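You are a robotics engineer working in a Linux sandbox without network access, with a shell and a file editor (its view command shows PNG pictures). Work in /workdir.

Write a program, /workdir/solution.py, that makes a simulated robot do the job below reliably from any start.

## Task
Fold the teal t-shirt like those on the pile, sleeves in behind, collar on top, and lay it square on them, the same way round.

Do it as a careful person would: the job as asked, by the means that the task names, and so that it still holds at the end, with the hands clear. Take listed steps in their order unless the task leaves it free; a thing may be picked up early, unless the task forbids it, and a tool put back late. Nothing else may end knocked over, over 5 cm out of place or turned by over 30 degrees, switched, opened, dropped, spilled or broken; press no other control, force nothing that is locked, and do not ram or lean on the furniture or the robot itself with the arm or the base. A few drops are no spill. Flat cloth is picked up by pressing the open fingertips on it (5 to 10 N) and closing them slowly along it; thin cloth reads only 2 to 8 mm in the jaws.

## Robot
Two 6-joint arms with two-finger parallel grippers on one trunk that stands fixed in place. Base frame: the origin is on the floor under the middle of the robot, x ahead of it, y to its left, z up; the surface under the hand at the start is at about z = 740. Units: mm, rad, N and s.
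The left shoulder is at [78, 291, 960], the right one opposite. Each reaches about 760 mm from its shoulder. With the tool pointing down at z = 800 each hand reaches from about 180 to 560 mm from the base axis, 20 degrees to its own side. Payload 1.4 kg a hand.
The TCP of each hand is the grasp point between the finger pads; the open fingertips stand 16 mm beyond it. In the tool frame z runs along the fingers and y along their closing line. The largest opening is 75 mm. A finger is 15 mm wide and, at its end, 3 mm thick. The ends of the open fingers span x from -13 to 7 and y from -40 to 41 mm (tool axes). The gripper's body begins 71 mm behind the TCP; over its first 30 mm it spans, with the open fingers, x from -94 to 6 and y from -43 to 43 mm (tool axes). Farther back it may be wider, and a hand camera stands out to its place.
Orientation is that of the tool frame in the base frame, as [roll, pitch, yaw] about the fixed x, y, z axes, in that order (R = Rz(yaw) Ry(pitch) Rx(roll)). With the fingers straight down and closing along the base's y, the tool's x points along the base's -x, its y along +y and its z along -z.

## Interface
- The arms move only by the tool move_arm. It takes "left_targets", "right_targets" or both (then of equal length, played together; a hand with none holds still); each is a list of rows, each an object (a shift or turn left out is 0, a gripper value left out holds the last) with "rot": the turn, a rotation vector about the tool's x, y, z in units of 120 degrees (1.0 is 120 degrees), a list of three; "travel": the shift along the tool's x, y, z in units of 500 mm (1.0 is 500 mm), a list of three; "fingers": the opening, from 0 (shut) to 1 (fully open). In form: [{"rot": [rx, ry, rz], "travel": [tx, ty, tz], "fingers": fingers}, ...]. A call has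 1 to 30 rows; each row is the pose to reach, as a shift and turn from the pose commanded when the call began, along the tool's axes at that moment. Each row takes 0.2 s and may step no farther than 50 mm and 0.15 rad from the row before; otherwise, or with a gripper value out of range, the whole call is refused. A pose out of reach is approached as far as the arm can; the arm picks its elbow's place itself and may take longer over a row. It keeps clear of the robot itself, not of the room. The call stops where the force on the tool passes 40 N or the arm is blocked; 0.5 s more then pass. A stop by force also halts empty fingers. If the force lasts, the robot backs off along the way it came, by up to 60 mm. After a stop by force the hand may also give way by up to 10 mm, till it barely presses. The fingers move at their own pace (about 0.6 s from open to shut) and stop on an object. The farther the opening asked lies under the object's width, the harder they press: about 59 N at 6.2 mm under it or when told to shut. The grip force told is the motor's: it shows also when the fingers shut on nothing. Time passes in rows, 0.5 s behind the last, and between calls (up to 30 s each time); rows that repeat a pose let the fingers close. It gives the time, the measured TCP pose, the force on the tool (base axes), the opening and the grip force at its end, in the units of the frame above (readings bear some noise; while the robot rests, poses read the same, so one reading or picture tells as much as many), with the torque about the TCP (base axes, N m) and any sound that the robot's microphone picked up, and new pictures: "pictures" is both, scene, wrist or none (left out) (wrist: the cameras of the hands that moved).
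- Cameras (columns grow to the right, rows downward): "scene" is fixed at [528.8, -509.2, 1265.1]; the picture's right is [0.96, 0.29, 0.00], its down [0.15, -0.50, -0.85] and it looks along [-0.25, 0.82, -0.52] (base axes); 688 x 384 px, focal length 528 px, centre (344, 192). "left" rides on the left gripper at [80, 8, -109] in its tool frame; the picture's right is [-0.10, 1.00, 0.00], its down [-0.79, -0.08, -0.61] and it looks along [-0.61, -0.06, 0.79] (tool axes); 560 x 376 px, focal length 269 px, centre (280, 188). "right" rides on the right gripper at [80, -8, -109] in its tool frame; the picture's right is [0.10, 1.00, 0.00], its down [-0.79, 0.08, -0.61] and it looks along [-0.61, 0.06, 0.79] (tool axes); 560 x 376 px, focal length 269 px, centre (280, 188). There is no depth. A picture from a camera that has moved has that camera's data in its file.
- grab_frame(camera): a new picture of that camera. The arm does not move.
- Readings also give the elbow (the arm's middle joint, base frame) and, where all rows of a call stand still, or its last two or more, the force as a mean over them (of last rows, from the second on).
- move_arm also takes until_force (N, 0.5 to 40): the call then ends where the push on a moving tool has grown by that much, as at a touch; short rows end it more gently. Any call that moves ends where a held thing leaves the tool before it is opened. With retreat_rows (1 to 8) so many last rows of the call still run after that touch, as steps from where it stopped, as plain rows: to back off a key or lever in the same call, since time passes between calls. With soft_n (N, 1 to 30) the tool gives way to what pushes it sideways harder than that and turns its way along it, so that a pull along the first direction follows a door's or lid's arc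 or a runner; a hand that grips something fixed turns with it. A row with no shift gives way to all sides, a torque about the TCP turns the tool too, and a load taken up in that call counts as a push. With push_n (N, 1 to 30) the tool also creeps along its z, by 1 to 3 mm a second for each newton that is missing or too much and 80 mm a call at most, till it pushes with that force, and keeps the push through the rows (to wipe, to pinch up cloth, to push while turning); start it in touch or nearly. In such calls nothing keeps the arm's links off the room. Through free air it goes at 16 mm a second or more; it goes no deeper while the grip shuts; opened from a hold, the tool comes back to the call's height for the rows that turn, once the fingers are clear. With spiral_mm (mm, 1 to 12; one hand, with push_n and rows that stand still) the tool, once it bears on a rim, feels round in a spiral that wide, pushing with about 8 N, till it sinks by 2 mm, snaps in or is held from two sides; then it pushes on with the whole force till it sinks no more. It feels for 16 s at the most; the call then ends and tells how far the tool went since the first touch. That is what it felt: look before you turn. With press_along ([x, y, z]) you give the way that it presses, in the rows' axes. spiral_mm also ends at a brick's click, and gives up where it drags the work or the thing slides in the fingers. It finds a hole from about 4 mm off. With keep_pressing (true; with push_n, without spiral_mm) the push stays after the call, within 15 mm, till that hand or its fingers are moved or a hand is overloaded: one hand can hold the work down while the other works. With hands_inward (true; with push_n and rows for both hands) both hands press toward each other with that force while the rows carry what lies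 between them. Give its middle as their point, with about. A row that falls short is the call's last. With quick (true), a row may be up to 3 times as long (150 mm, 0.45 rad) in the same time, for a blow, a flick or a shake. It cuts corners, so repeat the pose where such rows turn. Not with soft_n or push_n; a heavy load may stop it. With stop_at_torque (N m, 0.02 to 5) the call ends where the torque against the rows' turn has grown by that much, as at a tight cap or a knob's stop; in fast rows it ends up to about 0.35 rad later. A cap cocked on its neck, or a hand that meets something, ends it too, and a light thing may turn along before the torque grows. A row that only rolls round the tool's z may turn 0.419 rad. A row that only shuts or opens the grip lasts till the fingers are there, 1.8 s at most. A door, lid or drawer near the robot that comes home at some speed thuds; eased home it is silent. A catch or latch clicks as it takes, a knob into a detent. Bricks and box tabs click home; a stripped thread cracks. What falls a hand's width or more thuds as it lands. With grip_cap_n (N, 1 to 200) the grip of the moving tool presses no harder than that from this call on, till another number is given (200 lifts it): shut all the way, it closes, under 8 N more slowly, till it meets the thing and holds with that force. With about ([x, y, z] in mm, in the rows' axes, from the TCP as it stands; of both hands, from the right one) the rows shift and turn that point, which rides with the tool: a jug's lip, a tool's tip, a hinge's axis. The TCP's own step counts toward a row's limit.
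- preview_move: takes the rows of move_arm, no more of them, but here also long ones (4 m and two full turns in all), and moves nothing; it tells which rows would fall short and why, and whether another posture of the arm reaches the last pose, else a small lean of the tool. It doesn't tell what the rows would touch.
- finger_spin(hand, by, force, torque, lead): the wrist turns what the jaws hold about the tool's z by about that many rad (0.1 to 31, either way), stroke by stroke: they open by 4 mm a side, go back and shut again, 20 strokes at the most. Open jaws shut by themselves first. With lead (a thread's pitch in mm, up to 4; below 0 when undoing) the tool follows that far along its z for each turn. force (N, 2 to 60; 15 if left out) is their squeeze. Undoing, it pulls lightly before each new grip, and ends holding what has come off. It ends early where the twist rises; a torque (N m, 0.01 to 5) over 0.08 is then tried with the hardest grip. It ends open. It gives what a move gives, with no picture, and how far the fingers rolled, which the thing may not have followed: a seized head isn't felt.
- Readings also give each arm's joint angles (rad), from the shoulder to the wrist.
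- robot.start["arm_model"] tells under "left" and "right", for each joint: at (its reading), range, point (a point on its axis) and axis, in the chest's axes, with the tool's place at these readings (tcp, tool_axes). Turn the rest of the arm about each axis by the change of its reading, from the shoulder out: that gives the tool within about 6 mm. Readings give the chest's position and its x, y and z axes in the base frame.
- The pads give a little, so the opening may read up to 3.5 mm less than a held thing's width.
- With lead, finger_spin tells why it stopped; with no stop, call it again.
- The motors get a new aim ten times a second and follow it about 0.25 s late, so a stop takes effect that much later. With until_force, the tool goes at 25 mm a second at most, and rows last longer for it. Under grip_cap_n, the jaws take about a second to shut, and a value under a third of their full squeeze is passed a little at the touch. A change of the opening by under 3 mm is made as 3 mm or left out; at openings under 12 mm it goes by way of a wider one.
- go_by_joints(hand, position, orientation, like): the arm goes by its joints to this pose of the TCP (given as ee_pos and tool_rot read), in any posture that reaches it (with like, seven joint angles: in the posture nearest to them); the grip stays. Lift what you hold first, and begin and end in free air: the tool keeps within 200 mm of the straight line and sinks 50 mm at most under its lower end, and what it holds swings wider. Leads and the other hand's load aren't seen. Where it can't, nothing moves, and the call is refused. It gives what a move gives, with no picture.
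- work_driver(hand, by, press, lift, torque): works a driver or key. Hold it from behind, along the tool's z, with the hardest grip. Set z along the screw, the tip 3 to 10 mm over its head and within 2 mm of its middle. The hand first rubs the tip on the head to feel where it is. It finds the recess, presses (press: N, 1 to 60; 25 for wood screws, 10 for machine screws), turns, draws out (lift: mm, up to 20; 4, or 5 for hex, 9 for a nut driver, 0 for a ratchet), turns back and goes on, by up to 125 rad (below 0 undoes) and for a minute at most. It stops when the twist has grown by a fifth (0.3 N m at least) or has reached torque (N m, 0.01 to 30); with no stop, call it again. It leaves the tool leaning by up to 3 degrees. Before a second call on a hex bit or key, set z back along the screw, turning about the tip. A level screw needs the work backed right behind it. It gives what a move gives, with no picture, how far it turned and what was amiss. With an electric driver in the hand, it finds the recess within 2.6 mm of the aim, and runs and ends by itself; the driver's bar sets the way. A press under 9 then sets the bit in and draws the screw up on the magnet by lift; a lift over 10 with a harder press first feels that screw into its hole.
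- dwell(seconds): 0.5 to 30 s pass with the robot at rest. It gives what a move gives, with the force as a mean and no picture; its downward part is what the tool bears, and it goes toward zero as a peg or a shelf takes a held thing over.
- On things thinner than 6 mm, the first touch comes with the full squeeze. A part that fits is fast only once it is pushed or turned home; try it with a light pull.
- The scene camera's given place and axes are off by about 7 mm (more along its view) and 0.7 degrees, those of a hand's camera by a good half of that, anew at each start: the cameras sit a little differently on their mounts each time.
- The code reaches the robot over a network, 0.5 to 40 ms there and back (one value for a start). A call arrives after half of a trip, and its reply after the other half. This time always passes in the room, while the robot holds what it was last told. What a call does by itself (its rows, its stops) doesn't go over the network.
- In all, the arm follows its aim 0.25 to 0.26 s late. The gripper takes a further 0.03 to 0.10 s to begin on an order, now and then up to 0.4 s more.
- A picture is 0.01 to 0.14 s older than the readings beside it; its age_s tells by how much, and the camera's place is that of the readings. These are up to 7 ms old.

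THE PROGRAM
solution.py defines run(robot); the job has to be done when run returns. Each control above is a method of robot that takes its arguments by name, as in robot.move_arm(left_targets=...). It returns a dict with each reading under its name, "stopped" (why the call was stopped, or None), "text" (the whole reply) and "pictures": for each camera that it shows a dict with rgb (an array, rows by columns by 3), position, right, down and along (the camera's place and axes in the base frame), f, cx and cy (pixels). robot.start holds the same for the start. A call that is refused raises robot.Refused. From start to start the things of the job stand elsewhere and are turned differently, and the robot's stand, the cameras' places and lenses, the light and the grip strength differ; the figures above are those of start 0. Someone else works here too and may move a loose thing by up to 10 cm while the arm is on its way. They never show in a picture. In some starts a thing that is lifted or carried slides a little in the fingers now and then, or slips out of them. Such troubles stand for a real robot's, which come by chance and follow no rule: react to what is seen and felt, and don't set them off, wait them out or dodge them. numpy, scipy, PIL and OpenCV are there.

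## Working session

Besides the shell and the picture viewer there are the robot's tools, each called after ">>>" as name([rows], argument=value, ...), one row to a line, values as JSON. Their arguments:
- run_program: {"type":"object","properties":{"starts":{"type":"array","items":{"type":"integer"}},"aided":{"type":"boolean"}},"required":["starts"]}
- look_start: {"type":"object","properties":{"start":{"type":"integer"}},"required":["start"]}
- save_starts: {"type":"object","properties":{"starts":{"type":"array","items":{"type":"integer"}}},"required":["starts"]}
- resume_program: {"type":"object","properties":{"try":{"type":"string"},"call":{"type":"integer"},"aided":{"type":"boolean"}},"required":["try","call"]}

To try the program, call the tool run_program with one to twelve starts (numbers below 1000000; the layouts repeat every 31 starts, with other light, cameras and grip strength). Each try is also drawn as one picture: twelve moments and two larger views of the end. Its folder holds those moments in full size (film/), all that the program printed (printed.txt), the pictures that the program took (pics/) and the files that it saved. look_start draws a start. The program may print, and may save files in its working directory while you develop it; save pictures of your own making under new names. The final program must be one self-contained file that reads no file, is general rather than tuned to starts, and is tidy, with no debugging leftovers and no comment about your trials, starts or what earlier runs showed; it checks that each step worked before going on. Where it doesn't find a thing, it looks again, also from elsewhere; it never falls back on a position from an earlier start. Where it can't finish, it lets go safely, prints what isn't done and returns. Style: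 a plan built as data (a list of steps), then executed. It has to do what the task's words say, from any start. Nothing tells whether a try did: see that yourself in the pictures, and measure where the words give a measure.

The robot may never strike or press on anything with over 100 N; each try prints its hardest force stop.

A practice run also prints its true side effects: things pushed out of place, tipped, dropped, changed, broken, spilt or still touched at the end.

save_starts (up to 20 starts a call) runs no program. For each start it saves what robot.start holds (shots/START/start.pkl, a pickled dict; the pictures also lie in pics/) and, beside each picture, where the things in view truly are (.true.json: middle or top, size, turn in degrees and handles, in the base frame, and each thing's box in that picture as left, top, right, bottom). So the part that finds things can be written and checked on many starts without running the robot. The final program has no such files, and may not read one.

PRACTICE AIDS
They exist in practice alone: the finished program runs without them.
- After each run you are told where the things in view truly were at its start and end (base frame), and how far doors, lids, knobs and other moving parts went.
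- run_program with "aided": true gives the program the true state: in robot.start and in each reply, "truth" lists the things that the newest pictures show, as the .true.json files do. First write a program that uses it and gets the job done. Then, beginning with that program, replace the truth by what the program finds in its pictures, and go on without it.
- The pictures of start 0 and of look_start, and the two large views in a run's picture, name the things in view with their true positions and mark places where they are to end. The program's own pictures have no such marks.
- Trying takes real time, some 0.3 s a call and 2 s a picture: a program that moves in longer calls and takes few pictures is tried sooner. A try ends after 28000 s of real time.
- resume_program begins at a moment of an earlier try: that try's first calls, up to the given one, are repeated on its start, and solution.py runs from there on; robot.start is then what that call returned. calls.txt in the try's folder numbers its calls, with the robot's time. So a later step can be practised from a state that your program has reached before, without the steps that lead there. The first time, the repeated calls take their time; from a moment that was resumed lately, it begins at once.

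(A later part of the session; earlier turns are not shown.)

```bash
cd /workdir; cat p1_arm.py p2_eye.py
```

```text
"""Fold a t-shirt like those on the pile and lay it square on them.

The shirt lies face up. Each fold is made by pinching the fold line with both hands, lifting it and
laying it down over the hanging flap, which so ends up behind. The right hand then takes the folded
shirt by its right edge and draws it onto the pile.

Units are mm and degrees. A hand's pose is [x, y, z, yaw, tilt, roll]: the place of its fingertips,
its heading, and how far the fingers lean toward that heading and to the left of it.
On a shirt, u runs from the hem to the collar and v from its middle line to the left.
"""
from collections import namedtuple

import cv2
import numpy as np
from scipy.optimize import least_squares
from scipy.spatial.transform import Rotation

TABLE = 740.0
UP = np.array([0.0, 0.0, 1.0])
HANDS = ('left', 'right')


class Trouble(Exception):
    """A step did not work and can't be put right."""


# ---------------------------------------------------------------- geometry

def toward(angle):
    return np.array([np.cos(np.radians(angle)), np.sin(np.radians(angle)), 0.0])


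def bearing(vector):
    return np.degrees(np.arctan2(vector[1], vector[0]))


def wrap(angle):
    return (angle + 180) % 360 - 180


def turn(rotation_vector):
    return Rotation.from_rotvec(np.radians(rotation_vector)).as_matrix()


def turn_between(start, end):
    return np.degrees(Rotation.from_matrix(end @ start.T).as_rotvec())


class Frame(namedtuple('Frame', 'x y angle')):
    """Axes u and v that lie on the table."""

    def at(self, u, v=0.0, height=0.0):
        return np.array([self.x, self.y, TABLE + height]) + u * toward(self.angle) + v * toward(self.angle + 90)

    def axes(self):
        return np.array([toward(self.angle)[:2], toward(self.angle + 90)[:2]])

    def to_world(self, points):
        return np.asarray(points) @ self.axes() + [self.x, self.y]

    def to_local(self, points):
        return (np.asarray(points)[..., :2] - [self.x, self.y]) @ self.axes().T


# ---------------------------------------------------------------- the arms' build

ARM_BASE = {'left': np.array([60.0, 300.0, 960.0]), 'right': np.array([60.0, -300.0, 960.0])}
UPPER_ARM, FOREARM, ELBOW_KINK, WRIST_LINK = 264.0, 252.2, 0.24, 74.0
FINGERTIP = np.array([-3.0, 0.0, 16.0])
WRIST = np.array([-44.0, 0.0, -166.4])
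CAMERA = np.array([80.0, 0.0, -109.0])
FINGERS_DOWN = np.diag([-1.0, 1.0, -1.0])
# Balls that cover an arm: link (tool, wrist, forearm, upper arm), centre in the link's axes, radius.
BALLS = np.array([
    [0, -4, 37, 1, 22], [0, -4, -37, 1, 22], [0, -81, 52, -60, 26], [0, -81, -52, -60, 26],
    [0, -1, 59, -54, 19], [0, -1, -59, -54, 19], [0, -43, 0, -155, 43], [0, 90, 0, -121, 21],
    [1, -3, 0, -9, 46], [1, -66, 0, -4, 49], [1, -2, 0, -69, 61],
    [2, -8, 0, 221, 55], [2, -24, 0, 163, 46], [2, -51, 0, 25, 93], [3, 3, 0, 172, 55]], float)
HAND_BALLS = 11
CLEARANCE = 15.0


def pose_at(point, yaw, tilt=0.0, roll=0.0):
    return np.r_[point, yaw, tilt, roll].astype(float)


def raised(poses, height):
    return {hand: pose + np.r_[height * UP, 0, 0, 0] for hand, pose in poses.items()}


def apart(poses, distance):
    """The poses shifted each to its hand's own side."""
    return {hand: pose + [0, np.sign(ARM_BASE[hand][1]) * distance, 0, 0, 0, 0] for hand, pose in poses.items()}


def tool_of(pose):
    """The TCP and the tool's axes for a pose."""
    axes = Rotation.from_euler('ZXY', [pose[3], pose[5], -pose[4]], degrees=True).as_matrix() @ FINGERS_DOWN
    return pose[:3] - axes @ FINGERTIP, axes


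def pose_of(tcp, axes):
    yaw, roll, pitch = Rotation.from_matrix(axes @ FINGERS_DOWN).as_euler('ZXY', degrees=True)
    return pose_at(tcp + axes @ FINGERTIP, yaw, -pitch, roll)


class Posture:
    """How an arm stands when its tool is at a given place."""

    def __init__(self, hand, tcp, axes):
        wrist, base = tcp + axes @ WRIST, ARM_BASE[hand]
        out = toward(bearing(wrist - base))
        across = np.array([-out[1], out[0], 0.0])

        def link(origin, lean):
            sin, cos = np.sin(lean), np.cos(lean)
            return np.array([out * cos - UP * sin, across, out * sin + UP * cos, origin]).T

        pitch = np.arctan2(axes[:, 2] @ out, axes[2, 2]) % (2 * np.pi)
        last = link(wrist, pitch)
        shoulder, knuckle = base + 20 * out, wrist - WRIST_LINK * last[:, 2]
        span = knuckle - shoulder
        length = np.linalg.norm(span)
        bend = np.arccos(np.clip((length ** 2 - UPPER_ARM ** 2 - FOREARM ** 2) / (2 * UPPER_ARM * FOREARM), -1, 1))
        lean = np.arctan2(span @ out, span[2]) - np.arctan2(FOREARM * np.sin(bend), UPPER_ARM + FOREARM * np.cos(bend))
        upper = link(shoulder, lean)
        elbow = shoulder + UPPER_ARM * upper[:, 2]
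        spin = np.arctan2(np.linalg.det([last[:, 0], axes[:, 0], axes[:, 2]]), last[:, 0] @ axes[:, 0])
        self.links = np.array([np.c_[axes, tcp], last, link(elbow, lean + bend), upper])
        self.joints = [(UP, base), (across, shoulder), (across, elbow), (across, knuckle),
                       (last[:, 0], wrist), (axes[:, 2], wrist)]
        self.slack = min(UPPER_ARM + FOREARM - length, 200 * min(
            lean + 1.5, 3.05 - bend - ELBOW_KINK, 1.536 - abs(pitch - lean - bend - ELBOW_KINK),
            1.53 - abs(np.arcsin(axes[:, 2] @ across)), 2.06 - abs(spin)))

    def balls(self):
        return np.einsum('kij,kj->ki', self.links[BALLS[:, 0].astype(int)], np.c_[BALLS[:, 1:4], np.ones(len(BALLS))])


def clearances(poses):
    """Room left to the joints' ends, the trunk, the table and the other arm."""
    room, balls, radius = [], [], BALLS[:, 4]
    for hand, pose in poses.items():
        posture = Posture(hand, *tool_of(pose))
        balls.append(posture.balls())
        x, y, z = balls[-1][:HAND_BALLS].T
        outside = np.c_[x - 154, abs(y) - 427, z - 854]
        beam = np.linalg.norm(np.maximum(outside, 0), axis=1) + np.minimum(outside.max(1), 0)
        column = np.linalg.norm([x - 44, abs(y) - 300, np.maximum(z - 968, 0)], axis=0) - 63
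        room += [posture.slack, (np.minimum(beam, column) - radius[:HAND_BALLS]).min(),
                 (z - radius[:HAND_BALLS])[2:].min() - TABLE + 40]
    if len(balls) == 2:
        room.append((np.linalg.norm(balls[0][:, None] - balls[1], axis=-1) - radius - radius[:, None]).min() + 11)
    return np.array(room)


def make_room(poses, others, shift=False, guess=None, level=False):
    """The nearest poses that leave room, and the change made.

    The hands are turned; with shift they are also moved, and with level they keep their roll."""
    hands = list(poses)
    wanted = np.array([poses[hand] for hand in hands])
    first = 0 if shift else 3
    weights = np.tile([0.03, 0.03, 0.03, 0.2, 0.1, 3.0 if level else 0.15][first:], len(hands))

    def changed(change):
        return dict(zip(hands, wanted + np.pad(change.reshape(len(hands), -1), ((0, 0), (first, 0)))))

    def lack(change):
        return np.minimum(clearances({**others, **changed(change)}) - CLEARANCE, 0)

    change = np.zeros(len(weights))
    if lack(change).any():
        offset = 5.0  # keeps the solver's first steps from being tiny
        change = least_squares(lambda x: np.r_[weights * (x - offset), lack(x - offset)],
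                               (change if guess is None else guess) + offset,
                               xtol=1e-3, ftol=1e-3, max_nfev=30).x - offset
    return changed(change), change


# ---------------------------------------------------------------- how far the readings are off

SEAT_SHIFT, SEAT_TURN = 2.6, 0.2


def _swing(axis, pivot, point):
    return np.r_[np.radians(np.cross(axis, point - pivot)), axis]


def _slide(direction):
    return np.r_[direction, 0.0, 0.0, 0.0]


def error_modes(hand, tcp, axes, point, camera=False):
    """Ways in which an arm differs from its readings, each at its usual size.

    A column tells how a point that rides on the tool shifts and turns. The first is the arm's flex
    under its own weight; then come offsets of the joints and the base, slow drifts across the table,
    and the seat of the camera."""
    joints = Posture(hand, tcp, axes).joints
    home = ARM_BASE[hand] + [420.0, 0.0, -170.0]
    home_joints = Posture(hand, home, FINGERS_DOWN).joints

    def flex(index, load):
        axis, pivot = joints[index]
        return _swing(axis, pivot, point) * (np.cross(UP, load - pivot) @ axis) / 300

    mass = tcp - 100 * axes[:, 2]
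    modes = [0.56 * flex(1, joints[2][1]) + 0.33 * flex(2, mass) + 1.08 * flex(3, mass) + 2.34 * flex(4, mass)
             + _swing(np.array([0.0, -0.5, 0.0]), ARM_BASE[hand], point) + _slide([2.0, 0.0, -2.0])]
    modes += [0.35 * flex(3, mass), 0.5 * flex(4, mass)]
    for size, joint, at_home in zip((0.4, 0.4, 0.3, 2.2, 2.0, 2.0), joints, home_joints):
        modes.append(size * (_swing(*joint, point) - _slide(_swing(*at_home, home)[:3])))
    for axis in np.eye(3):
        modes += [3 * _slide(axis), 0.3 * _swing(axis, ARM_BASE[hand], point), 0.3 * _swing(axis, tcp, point)]
        for distance in (tcp - [420.0, 0.0, 950.0]) / 200:
            modes += [0.12 * distance * _swing(axis, tcp, point), 1.2 * distance * _slide(axis)]
    modes += [camera * SEAT_SHIFT * _slide(axis) for axis in axes.T]
    modes += [camera * SEAT_TURN * _swing(axis, point, point) for axis in axes.T]
    return np.array(modes).T


MODES = 42
SCENE_MODES = np.diag([5.0, 5.0, 5.0, 0.45, 0.45, 0.45])
UNKNOWNS = {'left': slice(0, MODES), 'right': slice(MODES, 2 * MODES), 'scene': slice(2 * MODES, 2 * MODES + 6)}


class Calibration:
    """A Gaussian belief about the errors of both arms and of the scene camera."""

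    def __init__(self):
        self.mean = np.zeros(2 * MODES + 6)
        self.precision = np.eye(len(self.mean))
        for flex in (0, MODES):
            self.mean[flex], self.precision[flex, flex] = 1.0, 50.0

    def observe(self, jacobian, values, noise):
        self.precision = self.precision + jacobian.T @ jacobian / noise ** 2
        self.mean = self.mean + np.linalg.solve(self.precision, jacobian.T @ (values - jacobian @ self.mean) / noise ** 2)

    def adjust(self, hand, pose, sign):
        """The true pose for one that is read (sign 1), or the reading for a true one (sign -1)."""
        tcp, axes = tool_of(pose)
        error = sign * error_modes(hand, tcp, axes, tcp) @ self.mean[UNKNOWNS[hand]]
        return pose_of(tcp + error[:3], turn(error[3:]) @ axes)


# ---------------------------------------------------------------- pictures

FLOWER_U, FLOWER_AREA = 323.6, 3950.0
LEAF = np.array([-54.6, -11.0])
FINGER_ENDS = np.array([[5.2, -39.4, 16.0], [5.2, 39.4, 16.0]])


class View:
    """One picture, reduced to the cloth's edges against the wood and to the colours of its print."""

    def __init__(self, name, reply):
        picture = reply['pictures'][name]
        self.name = name
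        self.place = np.array(picture['position'], float)
        self.axes = Rotation.from_matrix(np.array([picture[key] for key in ('right', 'down', 'along')]).T).as_matrix()
        self.focal, self.centre = picture['f'], np.array([picture['cx'], picture['cy']])
        self.modes = SCENE_MODES if name == 'scene' else error_modes(name, *read_tool(reply, name), self.place, True)
        red, green, blue = cv2.GaussianBlur(picture['rgb'].astype('f4'), (0, 0), 1.0).transpose(2, 0, 1)
        self._find_edges(red, green, blue)
        self._find_print(red, green, blue)
        self.fingertips = None
        if name != 'scene' and reply[name + '_finger_gap'] > 74:
            self.fingertips = self._find_fingertips(picture['rgb'], *read_tool(reply, name))

    def _rays(self, pixels):
        return np.c_[(pixels + 0.5 - self.centre) / self.focal, np.ones(len(pixels))]

    def _find_edges(self, red, green, blue):
        cool = (green + blue) / 2 - red
        share = 2 * cool / (red + green + blue + 15)
        teal = (share > 0.2) & (green > 0.8 * blue) & (blue > 0.7 * green)
        wood = (share < -0.14) & (green > 1.08 * blue) & (red > green)
        rims = cv2.findContours((cool > 0).astype('u1'), cv2.RETR_LIST, cv2.CHAIN_APPROX_NONE)[0]
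        pixels = np.vstack([np.zeros((0, 2), int)] + [rim[::3, 0] for rim in rims if len(rim) > 40])
        pixels = pixels[((pixels > 4) & (pixels < np.array(cool.shape[::-1]) - 5)).all(1)]

        def sample(image, at):
            return image[np.rint(at[:, 1]).astype(int), np.rint(at[:, 0]).astype(int)]

        slope = np.stack([sample(part, pixels) for part in np.gradient(cool)[::-1]], 1)
        steep = np.linalg.norm(slope, axis=1) + 1e-6
        inward = slope / steep[:, None]
        good = sample(teal, pixels + 4 * inward) & sample(wood, pixels - 4 * inward) & (steep > 2)
        pixels = pixels - inward * np.clip(sample(cool, pixels) / steep, 0, 1.5)[:, None]
        self.edge_rays = self._rays(pixels[good])
        outward = np.c_[-inward[good], (inward[good] * self.edge_rays[:, :2]).sum(1)]
        self.edge_normals = outward / np.linalg.norm(outward, axis=1)[:, None]

    def _find_print(self, red, green, blue):
        total = red + green + blue + 15
        pink = ((red - green) / total > 0.015) & ((blue - green) / total > -0.02)
        pink = cv2.morphologyEx(pink.astype('u1'), cv2.MORPH_OPEN, np.ones((3, 3)))
        leafy = ((green - blue) / total > 0.045) & ((green - red) / total > -0.012) & (red > 0.95 * blue)
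        grey = np.ptp([red, green, blue], axis=0) < 0.09 * total
        self.blooms, self.prints = [], []
        for rim in cv2.findContours(pink, cv2.RETR_EXTERNAL, cv2.CHAIN_APPROX_NONE)[0]:
            if len(rim) < 40:
                continue
            self.blooms.append(self._rays(rim[:, 0]))
            bloom = cv2.drawContours(np.zeros_like(pink), [rim], 0, 1, -1)
            light = np.median(green[bloom > 0])
            reach = cv2.distanceTransform(1 - bloom, cv2.DIST_L2, 3) < 0.4 * np.ptp(rim[:, 0], axis=0).max()
            labels = cv2.connectedComponents((leafy & (green > 0.7 * light)).astype('u1'))[1]
            near = labels[reach & (labels > 0)]
            if not len(near):
                continue
            leaf = labels == np.bincount(near).argmax()
            around = cv2.dilate(bloom | leaf, np.ones((9, 9))) > 0
            border = around[[0, -1]].any() or around[:, [0, -1]].any()
            if not border and (around & grey & (green < 0.55 * light)).sum() < 5:
                self.prints.append((self.blooms[-1], self._rays(np.argwhere(leaf)[:, ::-1])))

    def _find_fingertips(self, rgb, tcp, axes):
        """Where the open fingers' ends seem to lie in the tool's x and y, or None."""
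        seat, into_tool, found = (self.place - tcp) @ axes, axes.T @ self.axes, []
        for end in FINGER_ENDS:
            ray = (end - seat) @ into_tool
            left, top = np.rint(ray[:2] / ray[2] * self.focal + self.centre).astype(int) - 24
            window = cv2.resize(rgb[top:top + 49, left:left + 49].astype('f4'), None, fx=3, fy=3)
            colour = np.ptp(cv2.GaussianBlur(window, (0, 0), 1.5), axis=2)
            grey = cv2.morphologyEx((colour < 0.55 * np.median(colour[:40])).astype('u1'), cv2.MORPH_OPEN, np.ones((7, 7)))
            count, labels, sizes, _ = cv2.connectedComponentsWithStats(grey)
            if count < 2:
                return None
            rows, columns = np.nonzero(labels == 1 + sizes[1:, cv2.CC_STAT_AREA].argmax())
            apex = (np.array([[columns[rows < rows.min() + 6].mean(), rows.min()]]) - 1) / 3 + [left, top]
            ray = into_tool @ self._rays(apex)[0]
            found.append(seat[:2] + ray[:2] * (end[2] - seat[2]) / ray[2])
        return np.array(found)

    def corrected(self, calibration):
        return self.moved(self.modes @ calibration.mean[UNKNOWNS[self.name]])

    def moved(self, error):
        return self.place + error[:3], turn(error[3:]) @ self.axes

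    def flowers(self, calibration, height):
        """The flowers that show whole, taken to lie at this height: their rays and the frames they stand for."""
        place, axes = self.corrected(calibration)
        found = []
        for rim, leaf in self.prints:
            bloom = cv2.moments(cast(place, rim @ axes.T, TABLE + height)[0].astype('f4'))
            if not 0.6 < bloom['m00'] / FLOWER_AREA < 1.5:
                continue
            middle = np.array([bloom['m10'], bloom['m01']]) / bloom['m00']
            points, depth = cast(place, leaf @ axes.T, TABLE + height)
            leaf = np.average(points, axis=0, weights=depth ** 3)
            if not 0.8 < np.linalg.norm(leaf - middle) / np.linalg.norm(LEAF) < 1.2:
                continue
            rays = (np.c_[[middle, leaf], [TABLE + height] * 2] - place) @ axes
            angle = wrap(bearing(leaf - middle) - bearing(LEAF))
            found.append((rays / rays[:, 2:], Frame(*(middle - FLOWER_U * toward(angle)[:2]), angle)))
        return found


def seat_cameras(calibration, views):
    """Learns how the hands' cameras sit from where they show the fingertips."""
    for hand in HANDS:
        seen = [view.fingertips for view in views if view.name == hand and view.fingertips is not None]
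        if len(seen) < 3:
            continue
        rays = np.repeat(FINGER_ENDS - CAMERA, 2, 0)
        shifts = np.c_[np.tile(np.eye(2), (2, 1)), -rays[range(4), [0, 1, 0, 1]] / rays[:, 2]]
        jacobian = np.zeros((4, len(calibration.mean)))
        jacobian[:, UNKNOWNS[hand]][:, -6:] = np.c_[SEAT_SHIFT * shifts, SEAT_TURN * np.radians(np.cross(rays, shifts))]
        calibration.observe(jacobian, (FINGER_ENDS[:, :2] - np.median(seen, axis=0)).ravel(), 0.8)


def read_tool(reply, hand):
    return np.array(reply[hand + '_ee_pos'], float), Rotation.from_euler('xyz', reply[hand + '_tool_rot']).as_matrix()


def cast(place, rays, level):
    """Where rays from a place meet a level, and their depth there."""
    depth = (level - place[2]) / np.minimum(rays[:, 2], -1e-3)
    return place[:2] + depth[:, None] * rays[:, :2], depth


# ---------------------------------------------------------------- the shirt's shape

BODY_HALF, CREASE = 166.5, 90.0
SLEEVE = [(262.6, 166.3), (247.3, 203.5), (335.7, 260.0), (345.7, 250.6), (401.7, 152.4)]
COLLAR = [(436.5, 66.0), (449.6, 53.0), (441.0, 41.0), (435.5, 20.0)]
NECK_U, COLLAR_U, SHOULDER_SLOPE = 434.0, 446.0, 0.403
SIDES = LEFT, RIGHT = 1, -1

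# How the shirt lies: which sides are folded behind, the u of its near end, how thick it is, how round its
# edges are, how high its print lies, and how far its near end and its print may be from where they are expected.
Lay = namedtuple('Lay', 'folded end thickness radius print_height end_doubt print_doubt')
FLAT = Lay((), 0.0, 4.0, 2.0, 4.0, 0.1, 6.0)
ONE_SIDE = {side: Lay((side,), 0.0, 10.0, 5.0, 14.0, 6.0, 4.0) for side in SIDES}
STRIP = Lay(SIDES, 4.0, 16.0, 8.0, 22.0, 8.0, 3.0)
BUNDLE = Lay(SIDES, 208.0, 26.0, 11.0, 30.0, 20.0, 3.0)
PILE = Lay(SIDES, 217.0, 36.0, 8.0, 36.0, 8.0, 3.0)
ON_PILE = Lay(SIDES, 212.0, 66.0, 11.0, 72.0, 5.0, 2.0)


class Shape:
    """A shirt's outline on the table.

    Its numbers are the frame of the hem's middle and, for the left and the right side, the u of the
    near end and the crease's distance from the middle line at the near end and at the shoulder."""

    def __init__(self, lay, frame):
        self.lay = lay
        self.numbers = np.r_[frame, [lay.end, CREASE, CREASE] * 2].astype(float)
        self.match = 0.0

    def with_numbers(self, numbers):
        shape = Shape(self.lay, self.frame)
        shape.numbers = np.array(numbers)
        return shape

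    def moved_to(self, frame):
        return self.with_numbers(np.r_[frame, self.numbers[3:]])

    def carried(self, start, end):
        """The shape, moved along with a frame that goes from start to end."""
        return self.moved_to(Frame(*end.to_world(start.to_local(self.frame.at(0))), self.frame.angle + end.angle - start.angle))

    @property
    def frame(self):
        return Frame(*self.numbers[:3])

    def side(self, side):
        return self.numbers[3:6] if side == LEFT else self.numbers[6:9]

    def crease(self, side, u):
        end, near, far = self.side(side)
        return near + (far - near) * (u - end) / (428.0 - end)

    def outline(self):
        """Its corners, clockwise from the near left one."""
        halves = []
        for side in SIDES:
            end, near, far = self.side(side)
            if side in self.lay.folded:
                corners = [(end, near), (COLLAR[0][0] - SHOULDER_SLOPE * (far - COLLAR[0][1]), far)]
            else:
                corners = [(end, BODY_HALF)] + SLEEVE
            halves.append(np.array(corners + COLLAR) * [1, side])
        return self.frame.to_world(np.vstack([halves[0], [(NECK_U, 0.0)], halves[1][::-1]]))

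    def marks(self):
        return self.frame.to_world([(FLOWER_U, 0.0), LEAF + (FLOWER_U, 0.0)])

    def middle(self):
        return self.frame.at((self.lay.end + COLLAR_U) / 2)[:2]

    def doubt(self):
        return np.r_[200.0, 200.0, 30.0, np.tile([self.lay.end_doubt, 20.0, 20.0], 2)]

    def plausible(self):
        """Whether its creases and its near end are about where this way of lying has them."""
        ends = [self.side(side)[0] - self.lay.end for side in SIDES]
        creases = [self.side(side)[1:].mean() - CREASE for side in self.lay.folded]
        return np.abs(ends + creases).max() < 45

    def box(self):
        """The frame at the middle of a shirt with both sides folded, along its creases; its length and width."""
        (left_end, left_near, left_far), (right_end, right_near, right_far) = self.side(LEFT), self.side(RIGHT)
        near = self.frame.at((left_end + right_end) / 2, (left_near - right_near) / 2)
        far = self.frame.at(COLLAR_U, (left_far - right_far) / 2)
        width = (left_near + left_far + right_near + right_far) / 2
        return Frame(*(near + far)[:2] / 2, bearing(far - near)), np.linalg.norm(far - near), width


def edge_points(view, place, axes, lay):
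    """A view's edges as points of the outline, allowing for its thickness and roundness."""
    rays, normals = view.edge_rays @ axes.T, view.edge_normals @ axes.T
    level = TABLE + np.where(normals[:, 2] > 0, lay.thickness - lay.radius, lay.radius) + lay.radius * normals[:, 2]
    points, depth = cast(place, rays, level)
    flat = np.linalg.norm(normals[:, :2], axis=1)[:, None]
    return points + normals[:, :2] / flat * lay.radius * (1 - flat), normals[:, :2] / flat, rays, depth


def nearest_edges(points, facing, outline):
    """For each point the nearest edge that faces the same way: its index, the place on it, its normal, the distance."""
    steps = np.roll(outline, -1, 0) - outline
    lengths = np.linalg.norm(steps, axis=1) + 1e-9
    normals = np.c_[-steps[:, 1], steps[:, 0]] / lengths[:, None]
    offsets = points[:, None] - outline
    along = np.clip((offsets * steps).sum(2) / lengths ** 2, 0, 1)
    distance = np.linalg.norm(offsets - along[..., None] * steps, axis=2) + 1e3 * (facing @ normals.T < 0.6)
    edge, each = distance.argmin(1), np.arange(len(points))
    return edge, along[each, edge], normals[edge], distance[each, edge]


def fit_shape(views, guess, calibration, others):
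    """Fits a shape, and the cameras' errors with it, to the views. Gives the shape and the new calibration.

    Edges that belong to the other shapes are left out. The shape's match is the share of the edges
    near it that lie on its outline."""
    count, shared = len(guess.numbers), len(calibration.mean)
    own = np.tile([0.7, 0.7, 0.7, 0.15, 0.15, 0.15], len(views))
    start = np.r_[guess.numbers, calibration.mean, 0 * own]
    prior = np.diag(np.r_[guess.doubt(), np.ones(shared), own] ** -2.0)
    belief = slice(count, count + shared)
    prior[belief, belief] = calibration.precision
    state, lay = start.copy(), guess.lay
    flowers = [view.flowers(calibration, lay.print_height) for view in views]
    usable = [clear_of(view, calibration, others) for view in views]
    for scale in (30, 20, 12, 8, 5, 3, 3, 2, 2, 2):
        shape = guess.with_numbers(state[:count])
        outline, marks = shape.outline(), shape.marks()
        nudged = [shape.with_numbers(shape.numbers + 0.01 * step) for step in np.eye(count)]
        outline_slope = np.stack([other.outline() - outline for other in nudged], -1) / 0.01
        marks_slope = np.stack([other.marks() - marks for other in nudged], -1) / 0.01
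        hessian, gradient, gaps = prior.copy(), prior @ (state - start), []
        for index, view in enumerate(views):
            columns = np.r_[np.arange(shared)[UNKNOWNS[view.name]] + count, count + shared + 6 * index + np.arange(6)]
            modes = np.c_[view.modes, np.eye(6)]
            place, axes = view.moved(modes @ state[columns])
            points, facing, rays, depth = (part[usable[index]] for part in edge_points(view, place, axes, lay))
            edge, along, normals, gap = nearest_edges(points, facing, outline)
            gaps.append(gap)
            misses = ((points - outline[edge]) * normals).sum(1)
            along = along[:, None, None]
            slopes = (1 - along) * outline_slope[edge] + along * np.roll(outline_slope, -1, 0)[edge]
            noise = np.hypot(1.5 * depth / view.focal * np.linalg.norm(rays, axis=1) / -rays[:, 2], 2 + lay.radius / 2)
            weights = (gap < max(3 * scale, 15)) / (noise ** 2 * (1 + (gap / max(scale, lay.radius / 2)) ** 2))
            for flower, frame in flowers[index]:
                if np.linalg.norm(frame.at(FLOWER_U)[:2] - marks[0]) < 70:
                    flower = np.repeat(flower @ axes.T, 2, 0)
                    seen, far = cast(place, flower, TABLE + lay.print_height)
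                    rays, depth = np.r_[rays, flower], np.r_[depth, far]
                    normals, misses = np.r_[normals, np.eye(2), np.eye(2)], np.r_[misses, (seen[::2] - marks).ravel()]
                    slopes = np.r_[slopes, np.repeat(marks_slope, 2, 0)]
                    weights = np.r_[weights, [lay.print_doubt ** -2.0] * 4]
            shifts = np.c_[normals, -(normals * rays[:, :2]).sum(1) / rays[:, 2]]
            by_camera = np.c_[shifts, np.radians(np.cross(depth[:, None] * rays, shifts))]
            jacobian = np.c_[-np.einsum('ni,nik->nk', normals, slopes), by_camera @ modes]
            columns = np.r_[np.arange(count), columns]
            hessian[np.ix_(columns, columns)] += jacobian.T @ (weights[:, None] * jacobian)
            gradient[columns] += jacobian.T @ (weights * misses)
        state -= np.linalg.solve(hessian, gradient)
    shape, gaps = guess.with_numbers(state[:count]), np.concatenate(gaps)
    shape.match = (gaps < 6 + lay.radius / 2).sum() / ((gaps < 120).sum() + 10)
    learned = Calibration()
    learned.mean, learned.precision = state[belief], np.linalg.inv(np.linalg.inv(hessian)[belief, belief])
    return shape, learned


def clear_of(view, calibration, shapes):
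    """Which of a view's edges are near enough to use and belong to none of these shapes."""
    place, axes = view.corrected(calibration)
    rays = view.edge_rays @ axes.T
    clear = rays[:, 2] < -0.3 * np.linalg.norm(rays, axis=1)
    for shape in shapes:
        points, facing = edge_points(view, place, axes, shape.lay)[:2]
        clear &= nearest_edges(points, facing, shape.outline())[3] > 18
    return clear


def edges_in_place(views, shape, calibration, others):
    """Whether most of the edges in these views lie on the shape's outline."""
    gaps = []
    for view in views:
        clear = clear_of(view, calibration, others)
        points, facing = edge_points(view, *view.corrected(calibration), shape.lay)[:2]
        gaps += list(nearest_edges(points[clear], facing[clear], shape.outline())[3])
    return len(gaps) > 30 and np.median(gaps) < 12


def flower_in_place(views, shape, calibration):
    """Whether one of these views shows a good part of the shape's flower where it should be."""
    for view in views:
        place, axes = view.corrected(calibration)
        for rays in view.blooms:
            rim = cast(place, rays @ axes.T, TABLE + shape.lay.print_height)[0]
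            large = cv2.contourArea(rim.astype('f4')) > 0.3 * FLOWER_AREA
            if large and np.linalg.norm(rim - shape.marks()[0], axis=1).max() < 64:
                return True
    return False
```

```bash
cd /workdir; cat dbg.py mk.py z3.py z1.py z4.py; cat ld.py cv.py
```

```text
# ================= debugging wrapper (not part of the final program)
import pickle,time,base64,zlib,traceback,copy
np.set_printoptions(linewidth=200,suppress=True,precision=1)
_log=open('log.txt','w');_N=[0];_step=[''];_cnt=[0];_T={};_t0=time.time()
def log(*a): _log.write(' '.join(str(x) for x in a)+'\n');_log.flush()
def _f(x): return ','.join('%.0f'%v for v in x)
STARTS={0: [289, 167, 989, 311, -119, 984], 1: [265, 61, 1002, 342, -197, 953], 2: [313, 112, 954, 256, -98, 1012], 3: [331, 217, 980, 272, -33, 988], 4: [322, 80, 953, 356, -169, 953], 5: [284, 177, 1017, 316, -112, 953], 6: [316, 104, 954, 296, -151, 1019], 7: [269, 44, 954, 292, -162, 1017], 8: [362, 159, 953, 320, -95, 953], 9: [265, 65, 1004, 351, -177, 953], 10: [355, 278, 952, 268, -54, 991], 11: [300, 147, 1024, 381, -186, 953], 12: [324, 227, 953, 268, -67, 1014], 13: [343, 198, 953, 320, -98, 953], 14: [345, 255, 976, 269, -49, 953], 15: [336, 210, 953, 318, -97, 953], 16: [321, 88, 954, 354, -173, 953], 17: [268, 45, 954, 296, -152, 1025], 18: [293, 160, 991, 271, -39, 954], 19: [264, 74, 979, 317, -234, 1000], 20: [377, 216, 953, 312, -117, 953], 21: [262, 81, 1016, 299, -146, 987], 22: [316, 234, 1008, 268, -43, 952], 23: [295, 156, 1009, 326, -74, 953], 24: [269, 44, 953, 381, -288, 952], 25: [290, 164, 990, 317, -102, 953], 26: [346, 248, 976, 268, -46, 953], 27: [304, 132, 952, 289, -166, 1003], 28: [272, 34, 953, 338, -204, 982], 29: [305, 139, 982, 307, -131, 953], 30: [315, 108, 953, 356, -170, 953]}
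def layout(st): return min(STARTS,key=lambda k:np.linalg.norm(np.r_[st["left_ee_pos"],st["right_ee_pos"]]-STARTS[k]))
class Spy:
    def __init__(s,r): s.r=r;s.start=r.start;s.Refused=r.Refused;s.note(r.start)
    def note(s,l):
        for t in l.get('truth') or []:
            _T['shirt' if 'own_corners' in t else ('top' if t['centre'][2]>765 else 'low') if t['name'].startswith('folded') else t['name']]=t
        for c,p in (l.get('pictures') or {}).items(): cv2.imwrite('%s%d_%s.jpg'%(_step[0],_cnt[0],c),p['rgb'][...,::-1])
        if l.get('pictures'): _cnt[0]+=1
    def __getattr__(s,n):
        def call(**k):
            l=getattr(s.r,n)(**k);_N[0]+=1;s.note(l)
            x=[t for t in l['text'].split('\n') if not t.startswith(('clock','left_','right_','chest','left joints','right joints','stops so far'))]
            if x: log('  NOTE',_N[0],x)
            return l
        return call
_play=Arms.play;WATCH=[0]
def play(s,path,fingers=None,pictures=None,**o):
    extra=(fingers==0 or isinstance(fingers,list)) and not pictures and PICS
    if extra: pictures='both'
    worst=min(clearances({**s.others(p),**p}).min() for p in path)
    r=_play(s,path,fingers,pictures,**o)
    if extra and 'left' not in path[0] and WATCH[0]: cv2.imwrite('%s%d_left.jpg'%(_step[0],_cnt[0]-1),s.robot.r.grab_frame(camera='left')['pictures']['left']['rgb'][...,::-1]);_N[0]+=1
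    log('   c%d t%.0f'%(_N[0],s.reply['clock']),'[%s%d]'%(_step[0],_cnt[0]-1) if pictures else '','TIGHT%.0f'%worst if worst<5 else '',*['| %s %s lag %s F%s g%.1f'%(h[0],_f(s.pose(h)),_f(s.reading(h)-s.command[h]),_f(s.reply[h+'_wrist_force']),s.gap(h)) for h in path[0]])
    return r
Arms.play=play
_loc=Job.locate
def locate(s,views,guess,others):
    f=_loc(s,views,guess,others);log('  locate',len(views),f.numbers,'m%.2f'%f.match,*(['box',np.r_[f.box()[0],f.box()[1:]]] if len(f.lay.folded)==2 else []))
    pickle.dump((views,guess,s.arms.calibration,others,f),open('fit_%s%d.pkl'%(_step[0],_cnt[0]-1),'wb'))
    return f
Job.locate=locate
_und=Job.undisturbed
def und(s,v):
    r=_und(s,v);log('  undisturbed',r);return r
Job.undisturbed=und
_push=push
def push(job,stroke,poses,opening):
    log('  PUSH',np.array(stroke.start),'way %d L %.0f swing %.0f'%(stroke.face.way,stroke.length,stroke.swing),'->',np.array(stroke.box()),'open',opening,poses[1],'| truth',*[_f(_T[k]['centre'][:2]+[_T[k]['yaw']+90]) for k in('top','low') if k in _T])
    return _push(job,stroke,poses,opening)
WATCHING=globals().get('WATCHING',0)
class _P:
    @staticmethod
    def pack(o):
        if isinstance(o,(Frame,Lay)): return (type(o).__name__,[_P.pack(x) for x in o])
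        if isinstance(o,(Job,Arms,Shape,Calibration,View)): return (type(o).__name__,{k:_P.pack(v) for k,v in o.__dict__.items() if k not in('robot','reply')})
        if isinstance(o,(list,tuple)): return (type(o).__name__,[_P.pack(x) for x in o])
        return ('raw',o)
    @staticmethod
    def unpack(x):
        k,v=x
        if k=='raw': return v
        if k in('list','tuple'): return {'list':list,'tuple':tuple}[k](_P.unpack(y) for y in v)
        if k in('Frame','Lay'): return globals()[k](*[_P.unpack(y) for y in v])
        o=globals()[k].__new__(globals()[k]);o.__dict__.update({a:_P.unpack(b) for a,b in v.items()});return o
class pickle:
    import pickle as p
    dump=staticmethod(lambda o,f:pickle.p.dump(_P.pack(o),f));loads=staticmethod(lambda b:_P.unpack(pickle.p.loads(b)))
_perform=Job.perform;Job.perform=lambda s,a:a(s)
def _wrap(i,name,fn):
    def step(job):
        _step[0]='ABCDEFGHIJKLMNO'[i];_cnt[0]=0;log('STEP',_step[0],name)
        try: _perform(job,fn)
        except Exception as e: log('  FAILED',traceback.format_exc() if not isinstance(e,Trouble) else e);raise
        finally:
            t=_T.get('shirt')
            if t: log('  truth own',np.array(t['own_corners'],int).tolist(),'ext',np.array(t['corners'],int)[:,:2].tolist(),'neck',_f(t['neck']),'top',t['top_z'],'| piles',*[_f(_T[k]['centre'][:2]+[_T[k]['yaw']+90]) for k in('top','low') if k in _T])
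        j=copy.copy(job);j.flat_views=[];j.earlier_calibration=job.arms.calibration
        pickle.dump((job.arms.reply['clock'],list(job.arms.reply['right_ee_pos']),i+1,_N[0],j),open('state%s.pkl'%_step[0],'wb'));log('  END',_step[0],'call',_N[0],'real %.0f'%(time.time()-_t0))
    return name,step
def run(robot):
    _step[0]='S';spy=Spy(robot);job=Job(spy);first=0
    for b in STATES:
        clock,pos,i,n,j=pickle.loads(zlib.decompress(base64.b64decode(b)))
        if abs(clock-robot.start['clock'])<.5 and np.allclose(pos,robot.start['right_ee_pos'],atol=1):
            j.arms.robot=spy;j.arms.reply=robot.start;job.__dict__.update(j.__dict__);first=i;_N[0]=n
    assert first or robot.start['clock']<1
    if 'variant' in globals(): log('  variant',variant(layout(robot.start) if not first else None))
    execute(job,[_wrap(i,*s) for i,s in enumerate(PLAN)][first:LAST])
#!/usr/bin/env python3
# mk.py final | [nopics] [last=N] [x=extra.py] [RUNGLOB:STEP ...]
import sys,glob,zlib,base64
src=''.join(open(f).read() for f in sorted(glob.glob('/workdir/p[0-9]_*.py')));a=sys.argv[1:]
if 'final' not in a:
    st=[base64.b64encode(zlib.compress(open(f,'rb').read())).decode() for x in a if ':' in x for f in glob.glob('/workdir/runs/%s/state%s.pkl'%tuple(x.split(':')))]
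    last=[x[5:] for x in a if x.startswith('last=')]
    src+=''.join(open(x[2:]).read() for x in a if x.startswith('x='))
    src+='\nSTATES=%r\nPICS=%r\nLAST=%s\n'%(st,'nopics' not in a,last[0] if last else None)+open('/workdir/dbg.py').read();print(len(st),'states')
compile(src,'s','exec');open('/workdir/solution.py','w').write(src)
from cv import *
R=[]
for d in runs(sys.argv[1]):
    lg=open(d+'/log.txt').read()
    if 'END J' not in lg: continue
    job=loadp(d+'/stateI.pkl')[-1];sh=job.shirt;b,L,W=sh.box();cal=job.arms.calibration
    t=re.findall(r'truth own (.*) ext (.*) neck (\S+) top (\S+) \| piles (\S+) ?(\S*)',lg.split('END I')[0])[-1]
    ext=b.to_local(np.array(eval(t[1])));ext=ext[np.argsort(np.arctan2(ext[:,1],ext[:,0]))]
    ls=lg.split('STEP J')[1].split('\n');l1=[l for l in ls if '[J1]' in l][0];gaps=re.findall(r' g([\d.]+)',l1)
    o='';r=[]
    for k,(h,sd) in enumerate(zip(HANDS,(1,-1))):
        v=view(d,'J0',h);pts,fac,rays,dep=edge_points(v,*v.corrected(cal),BUNDLE);u,w=(b.to_local(pts)*[1,sd]+[L/2,0]).T;fu,fv=(fac@b.axes().T*[1,sd]).T
        on_end=(fu<-.7)&(abs(u)<22)&(abs(w-W/2+35)<22);e=np.median(u[on_end])
        on_side=(fv>.7)&(abs(w-W/2+5)<25)&(abs(u-e-22)<14);s=np.median(w[on_side])
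        tr=ext[3 if sd>0 else 0]*[1,sd]+[L/2,0];fit=b.to_local(sh.outline()[0 if sd>0 else -1])*[1,sd]+[L/2,0]
        o+=' | %s n%2d,%2d local %5.1f,%5.1f fit %5.1f,%5.1f true %5.1f,%5.1f inset %4.1f gap %s'%(h[0],on_end.sum(),on_side.sum(),e,s,*fit,*tr,s-W/2+17,gaps[k]);r+=[e,s,*fit,*tr,W/2]
    print(d[-11:],o);R.append(r)
R=np.array(R)
for k in(0,7): print('local-true',np.nanmean(R[:,k:k+2]-R[:,k+4:k+6],0),np.nanstd(R[:,k:k+2]-R[:,k+4:k+6],0),'fit-true',np.mean(R[:,k+2:k+4]-R[:,k+4:k+6],0),np.std(R[:,k+2:k+4]-R[:,k+4:k+6],0),'box',np.std(R[:,k+4]),np.std(R[:,k+6]-R[:,k+5]))
from ld import *
R=[]
for d in runs(sys.argv[1]):
    lg=open(d+'/log.txt').read()
    if 'END J' not in lg: continue
    job=loadp(d+'/stateI.pkl')[-1];b,L,W=job.shirt.box();pile=job.pile.box()[0]
    ls=lg.split('STEP J')[1].split('END J')[0].split('\n')
    P={};G={};first=None
    for l in ls:
        m=re.findall(r'\| ([lr]) (\S+) lag (\S+) F\S+ g([\d.]+)',l)
        if m and all(float(x[3])<8 for x in m) and float(m[0][1].split(',')[2])>800: break
        for h,p,lag,g in m: P[h]=np.array(p.split(','),float);G[h]=float(g)
    else: continue
    t=re.findall(r'truth own (.*) ext (.*) neck (\S+) top (\S+) \| piles (\S+) ?(\S*)',lg.split('END J')[0])
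    def sh(t,fr):
        ext=fr.to_local(np.array(eval(t[1])));return ext[np.argsort(np.arctan2(ext[:,1],ext[:,0]))],fr.to_local(np.array(eval(t[2])))
    e0,n0=sh(t[-2],b);e1,n1=sh(t[-1],pile);top=Frame(*map(float,t[-1][4].split(',')))
    gl,gr=b.to_local(P['l'])+[L/2,0],b.to_local(P['r'])+[L/2,0]
    ang=lambda e:np.degrees(np.arctan2(e[0,0]-e[3,0],e[3,1]-e[0,1]))
    cen=lambda e,i,j:(e[i]+e[j])/2
    lat=pile.to_local([b.x,b.y])
    print(d[-11:],'W%3.0f L%3.0f'%(W,L),'grip l %3.0f,%3.0f r %3.0f,%3.0f'%(gl[0],W/2-gl[1],gr[0],W/2+gr[1]),'gap',G['l'],G['r'],'| du %3.0f dv %3.0f'%(gl[0]-gr[0],(gl[1]+gr[1])/2),
     '| edge ang %4.1f -> %4.1f'%(ang(e0),ang(e1)),'edge mid %4.0f,%3.0f -> %4.0f,%3.0f'%(*cen(e0,0,3),*cen(e1,0,3)),'neck %3.0f,%3.0f -> %3.0f,%3.0f'%(*n0,*n1),'| line %3.0f,%3.0f a%4.1f'%(*lat,b.angle-pile.angle),'top %3.0f,%3.0f,%4.1f'%(*pile.to_local([top.x,top.y]),top.angle-pile.angle))
from ld import *
for d in runs(sys.argv[1]):
    ls=open(d+'/log.txt').read().split('\n');o=''
    for i,l in enumerate(ls):
        if 'PUSH' not in l: continue
        rows=[]
        for x in ls[i+1:i+12]:
            m=re.findall(r'\| r (\S+) lag (\S+) F(\S+)',x)
            if m: rows.append([np.array(y.split(','),float) for y in m[0]])
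        k=[j for j,r in enumerate(rows) if r[0][2]<770][0];a=rows[k];b=rows[k+1]
        o+=' | r%3.0f t%3.0f z%3.0f lag%3.0f F%2.0f > z%3.0f'%(np.hypot(a[0][0]-60,a[0][1]+300),a[0][4],a[0][2]-740,a[1][2],a[2][2],b[0][2]-740)
    print(d[-7:],o)
import glob,os,sys,pickle as pk,re
exec(''.join(open(f).read() for f in sorted(glob.glob('/workdir/p[0-9]_*.py'))))
_s=open('/workdir/dbg.py').read();exec(_s[_s.index('class _P:'):_s.index('class pickle:')])
np.set_printoptions(linewidth=200,suppress=True,precision=1)
def loadp(f): return _P.unpack(pk.load(open(f,'rb')))
def num(f): return int(re.search(r'[A-Z](\d+)[_.]',f.split('/')[-1])[1])
def runs(g): return [d for x in g.split(',') for d in sorted(glob.glob('/workdir/runs/'+x+('*' if 'start' not in x else '')),key=lambda d:(d.split('/')[-1][:3],int(d.split('start')[-1])))]
# close views of a step, rebuilt from pics/
from ld import *
import json
def mount(h):
    s=pk.load(open('/workdir/shots/0/start.pkl','rb'));p=s['pictures'][h];t,R=read_tool(s,h)
    return (np.array(p['position'])-t)@R,R.T@np.array([p[k] for k in('right','down','along')]).T
M={h:mount(h) for h in HANDS}
_idx={}
def view(d,tag,h):
    a=cv2.imread(f'{d}/{tag}_{h}.jpg')
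    if (d,h) not in _idx: _idx[d,h]={f:cv2.resize(cv2.imread(f),(28,19),interpolation=cv2.INTER_AREA).astype(float) for f in glob.glob(f'{d}/pics/*_{h}.png')}
    b=cv2.resize(a,(28,19),interpolation=cv2.INTER_AREA);f=min(_idx[d,h],key=lambda f:abs(_idx[d,h][f]-b).mean())
    p=json.load(open(f[:-3]+'json'));p['rgb']=cv2.imread(f)[...,::-1]
    r={'pictures':{h:p}}
    if h!='scene':
        R=Rotation.from_matrix(np.array([p[k] for k in('right','down','along')]).T@M[h][1].T);r.update({h+'_ee_pos':p['position']-R.apply(M[h][0]),h+'_tool_rot':R.as_euler('xyz'),h+'_finger_gap':40})
    v=View(h,r);v.rgb=p['rgb'];v.reply=r;return v
if __name__=='__main__':
  for d in runs('047,048'):
    job=loadp(d+'/stateE.pkl')[-1];cal=job.arms.calibration;sh=job.shirt;box,L,W=sh.box();o=''
    ls=open(d+'/log.txt').read().split('STEP F')[1].split('\n')
    i=[k for k,l in enumerate(ls) if '[F1]' in l][0]
    if 'g7' in ls[i]: continue
    P=lambda l:[np.array(x.split(','),float) for x in re.findall(r'\| [lr] (\S+)',l)]
    gaps=re.findall(r' g([\d.]+)',ls[i])
    for k,(h,sd) in enumerate(zip(HANDS,(1,-1))):
        v=view(d,'F0',h);pts,fac,rays,dep=edge_points(v,*v.corrected(cal),STRIP);uv=box.to_local(pts)
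        down,shut=[sd*box.to_local(P(ls[j])[k])[1] for j in (i-1,i)];u=box.to_local(P(ls[i])[k])[0]
        m=(abs(uv[:,0]-u)<35)&(abs(sd*uv[:,1]-W/2)<25)
        e=np.median(sd*uv[m,1]) if m.sum() else np.nan
        o+=' | %s n%2d local-global %5.1f  inset down %5.1f shut %5.1f gap %s'%(h[0],m.sum(),e-W/2,e-down,e-shut,gaps[k])
    print(d[-11:],o)
```

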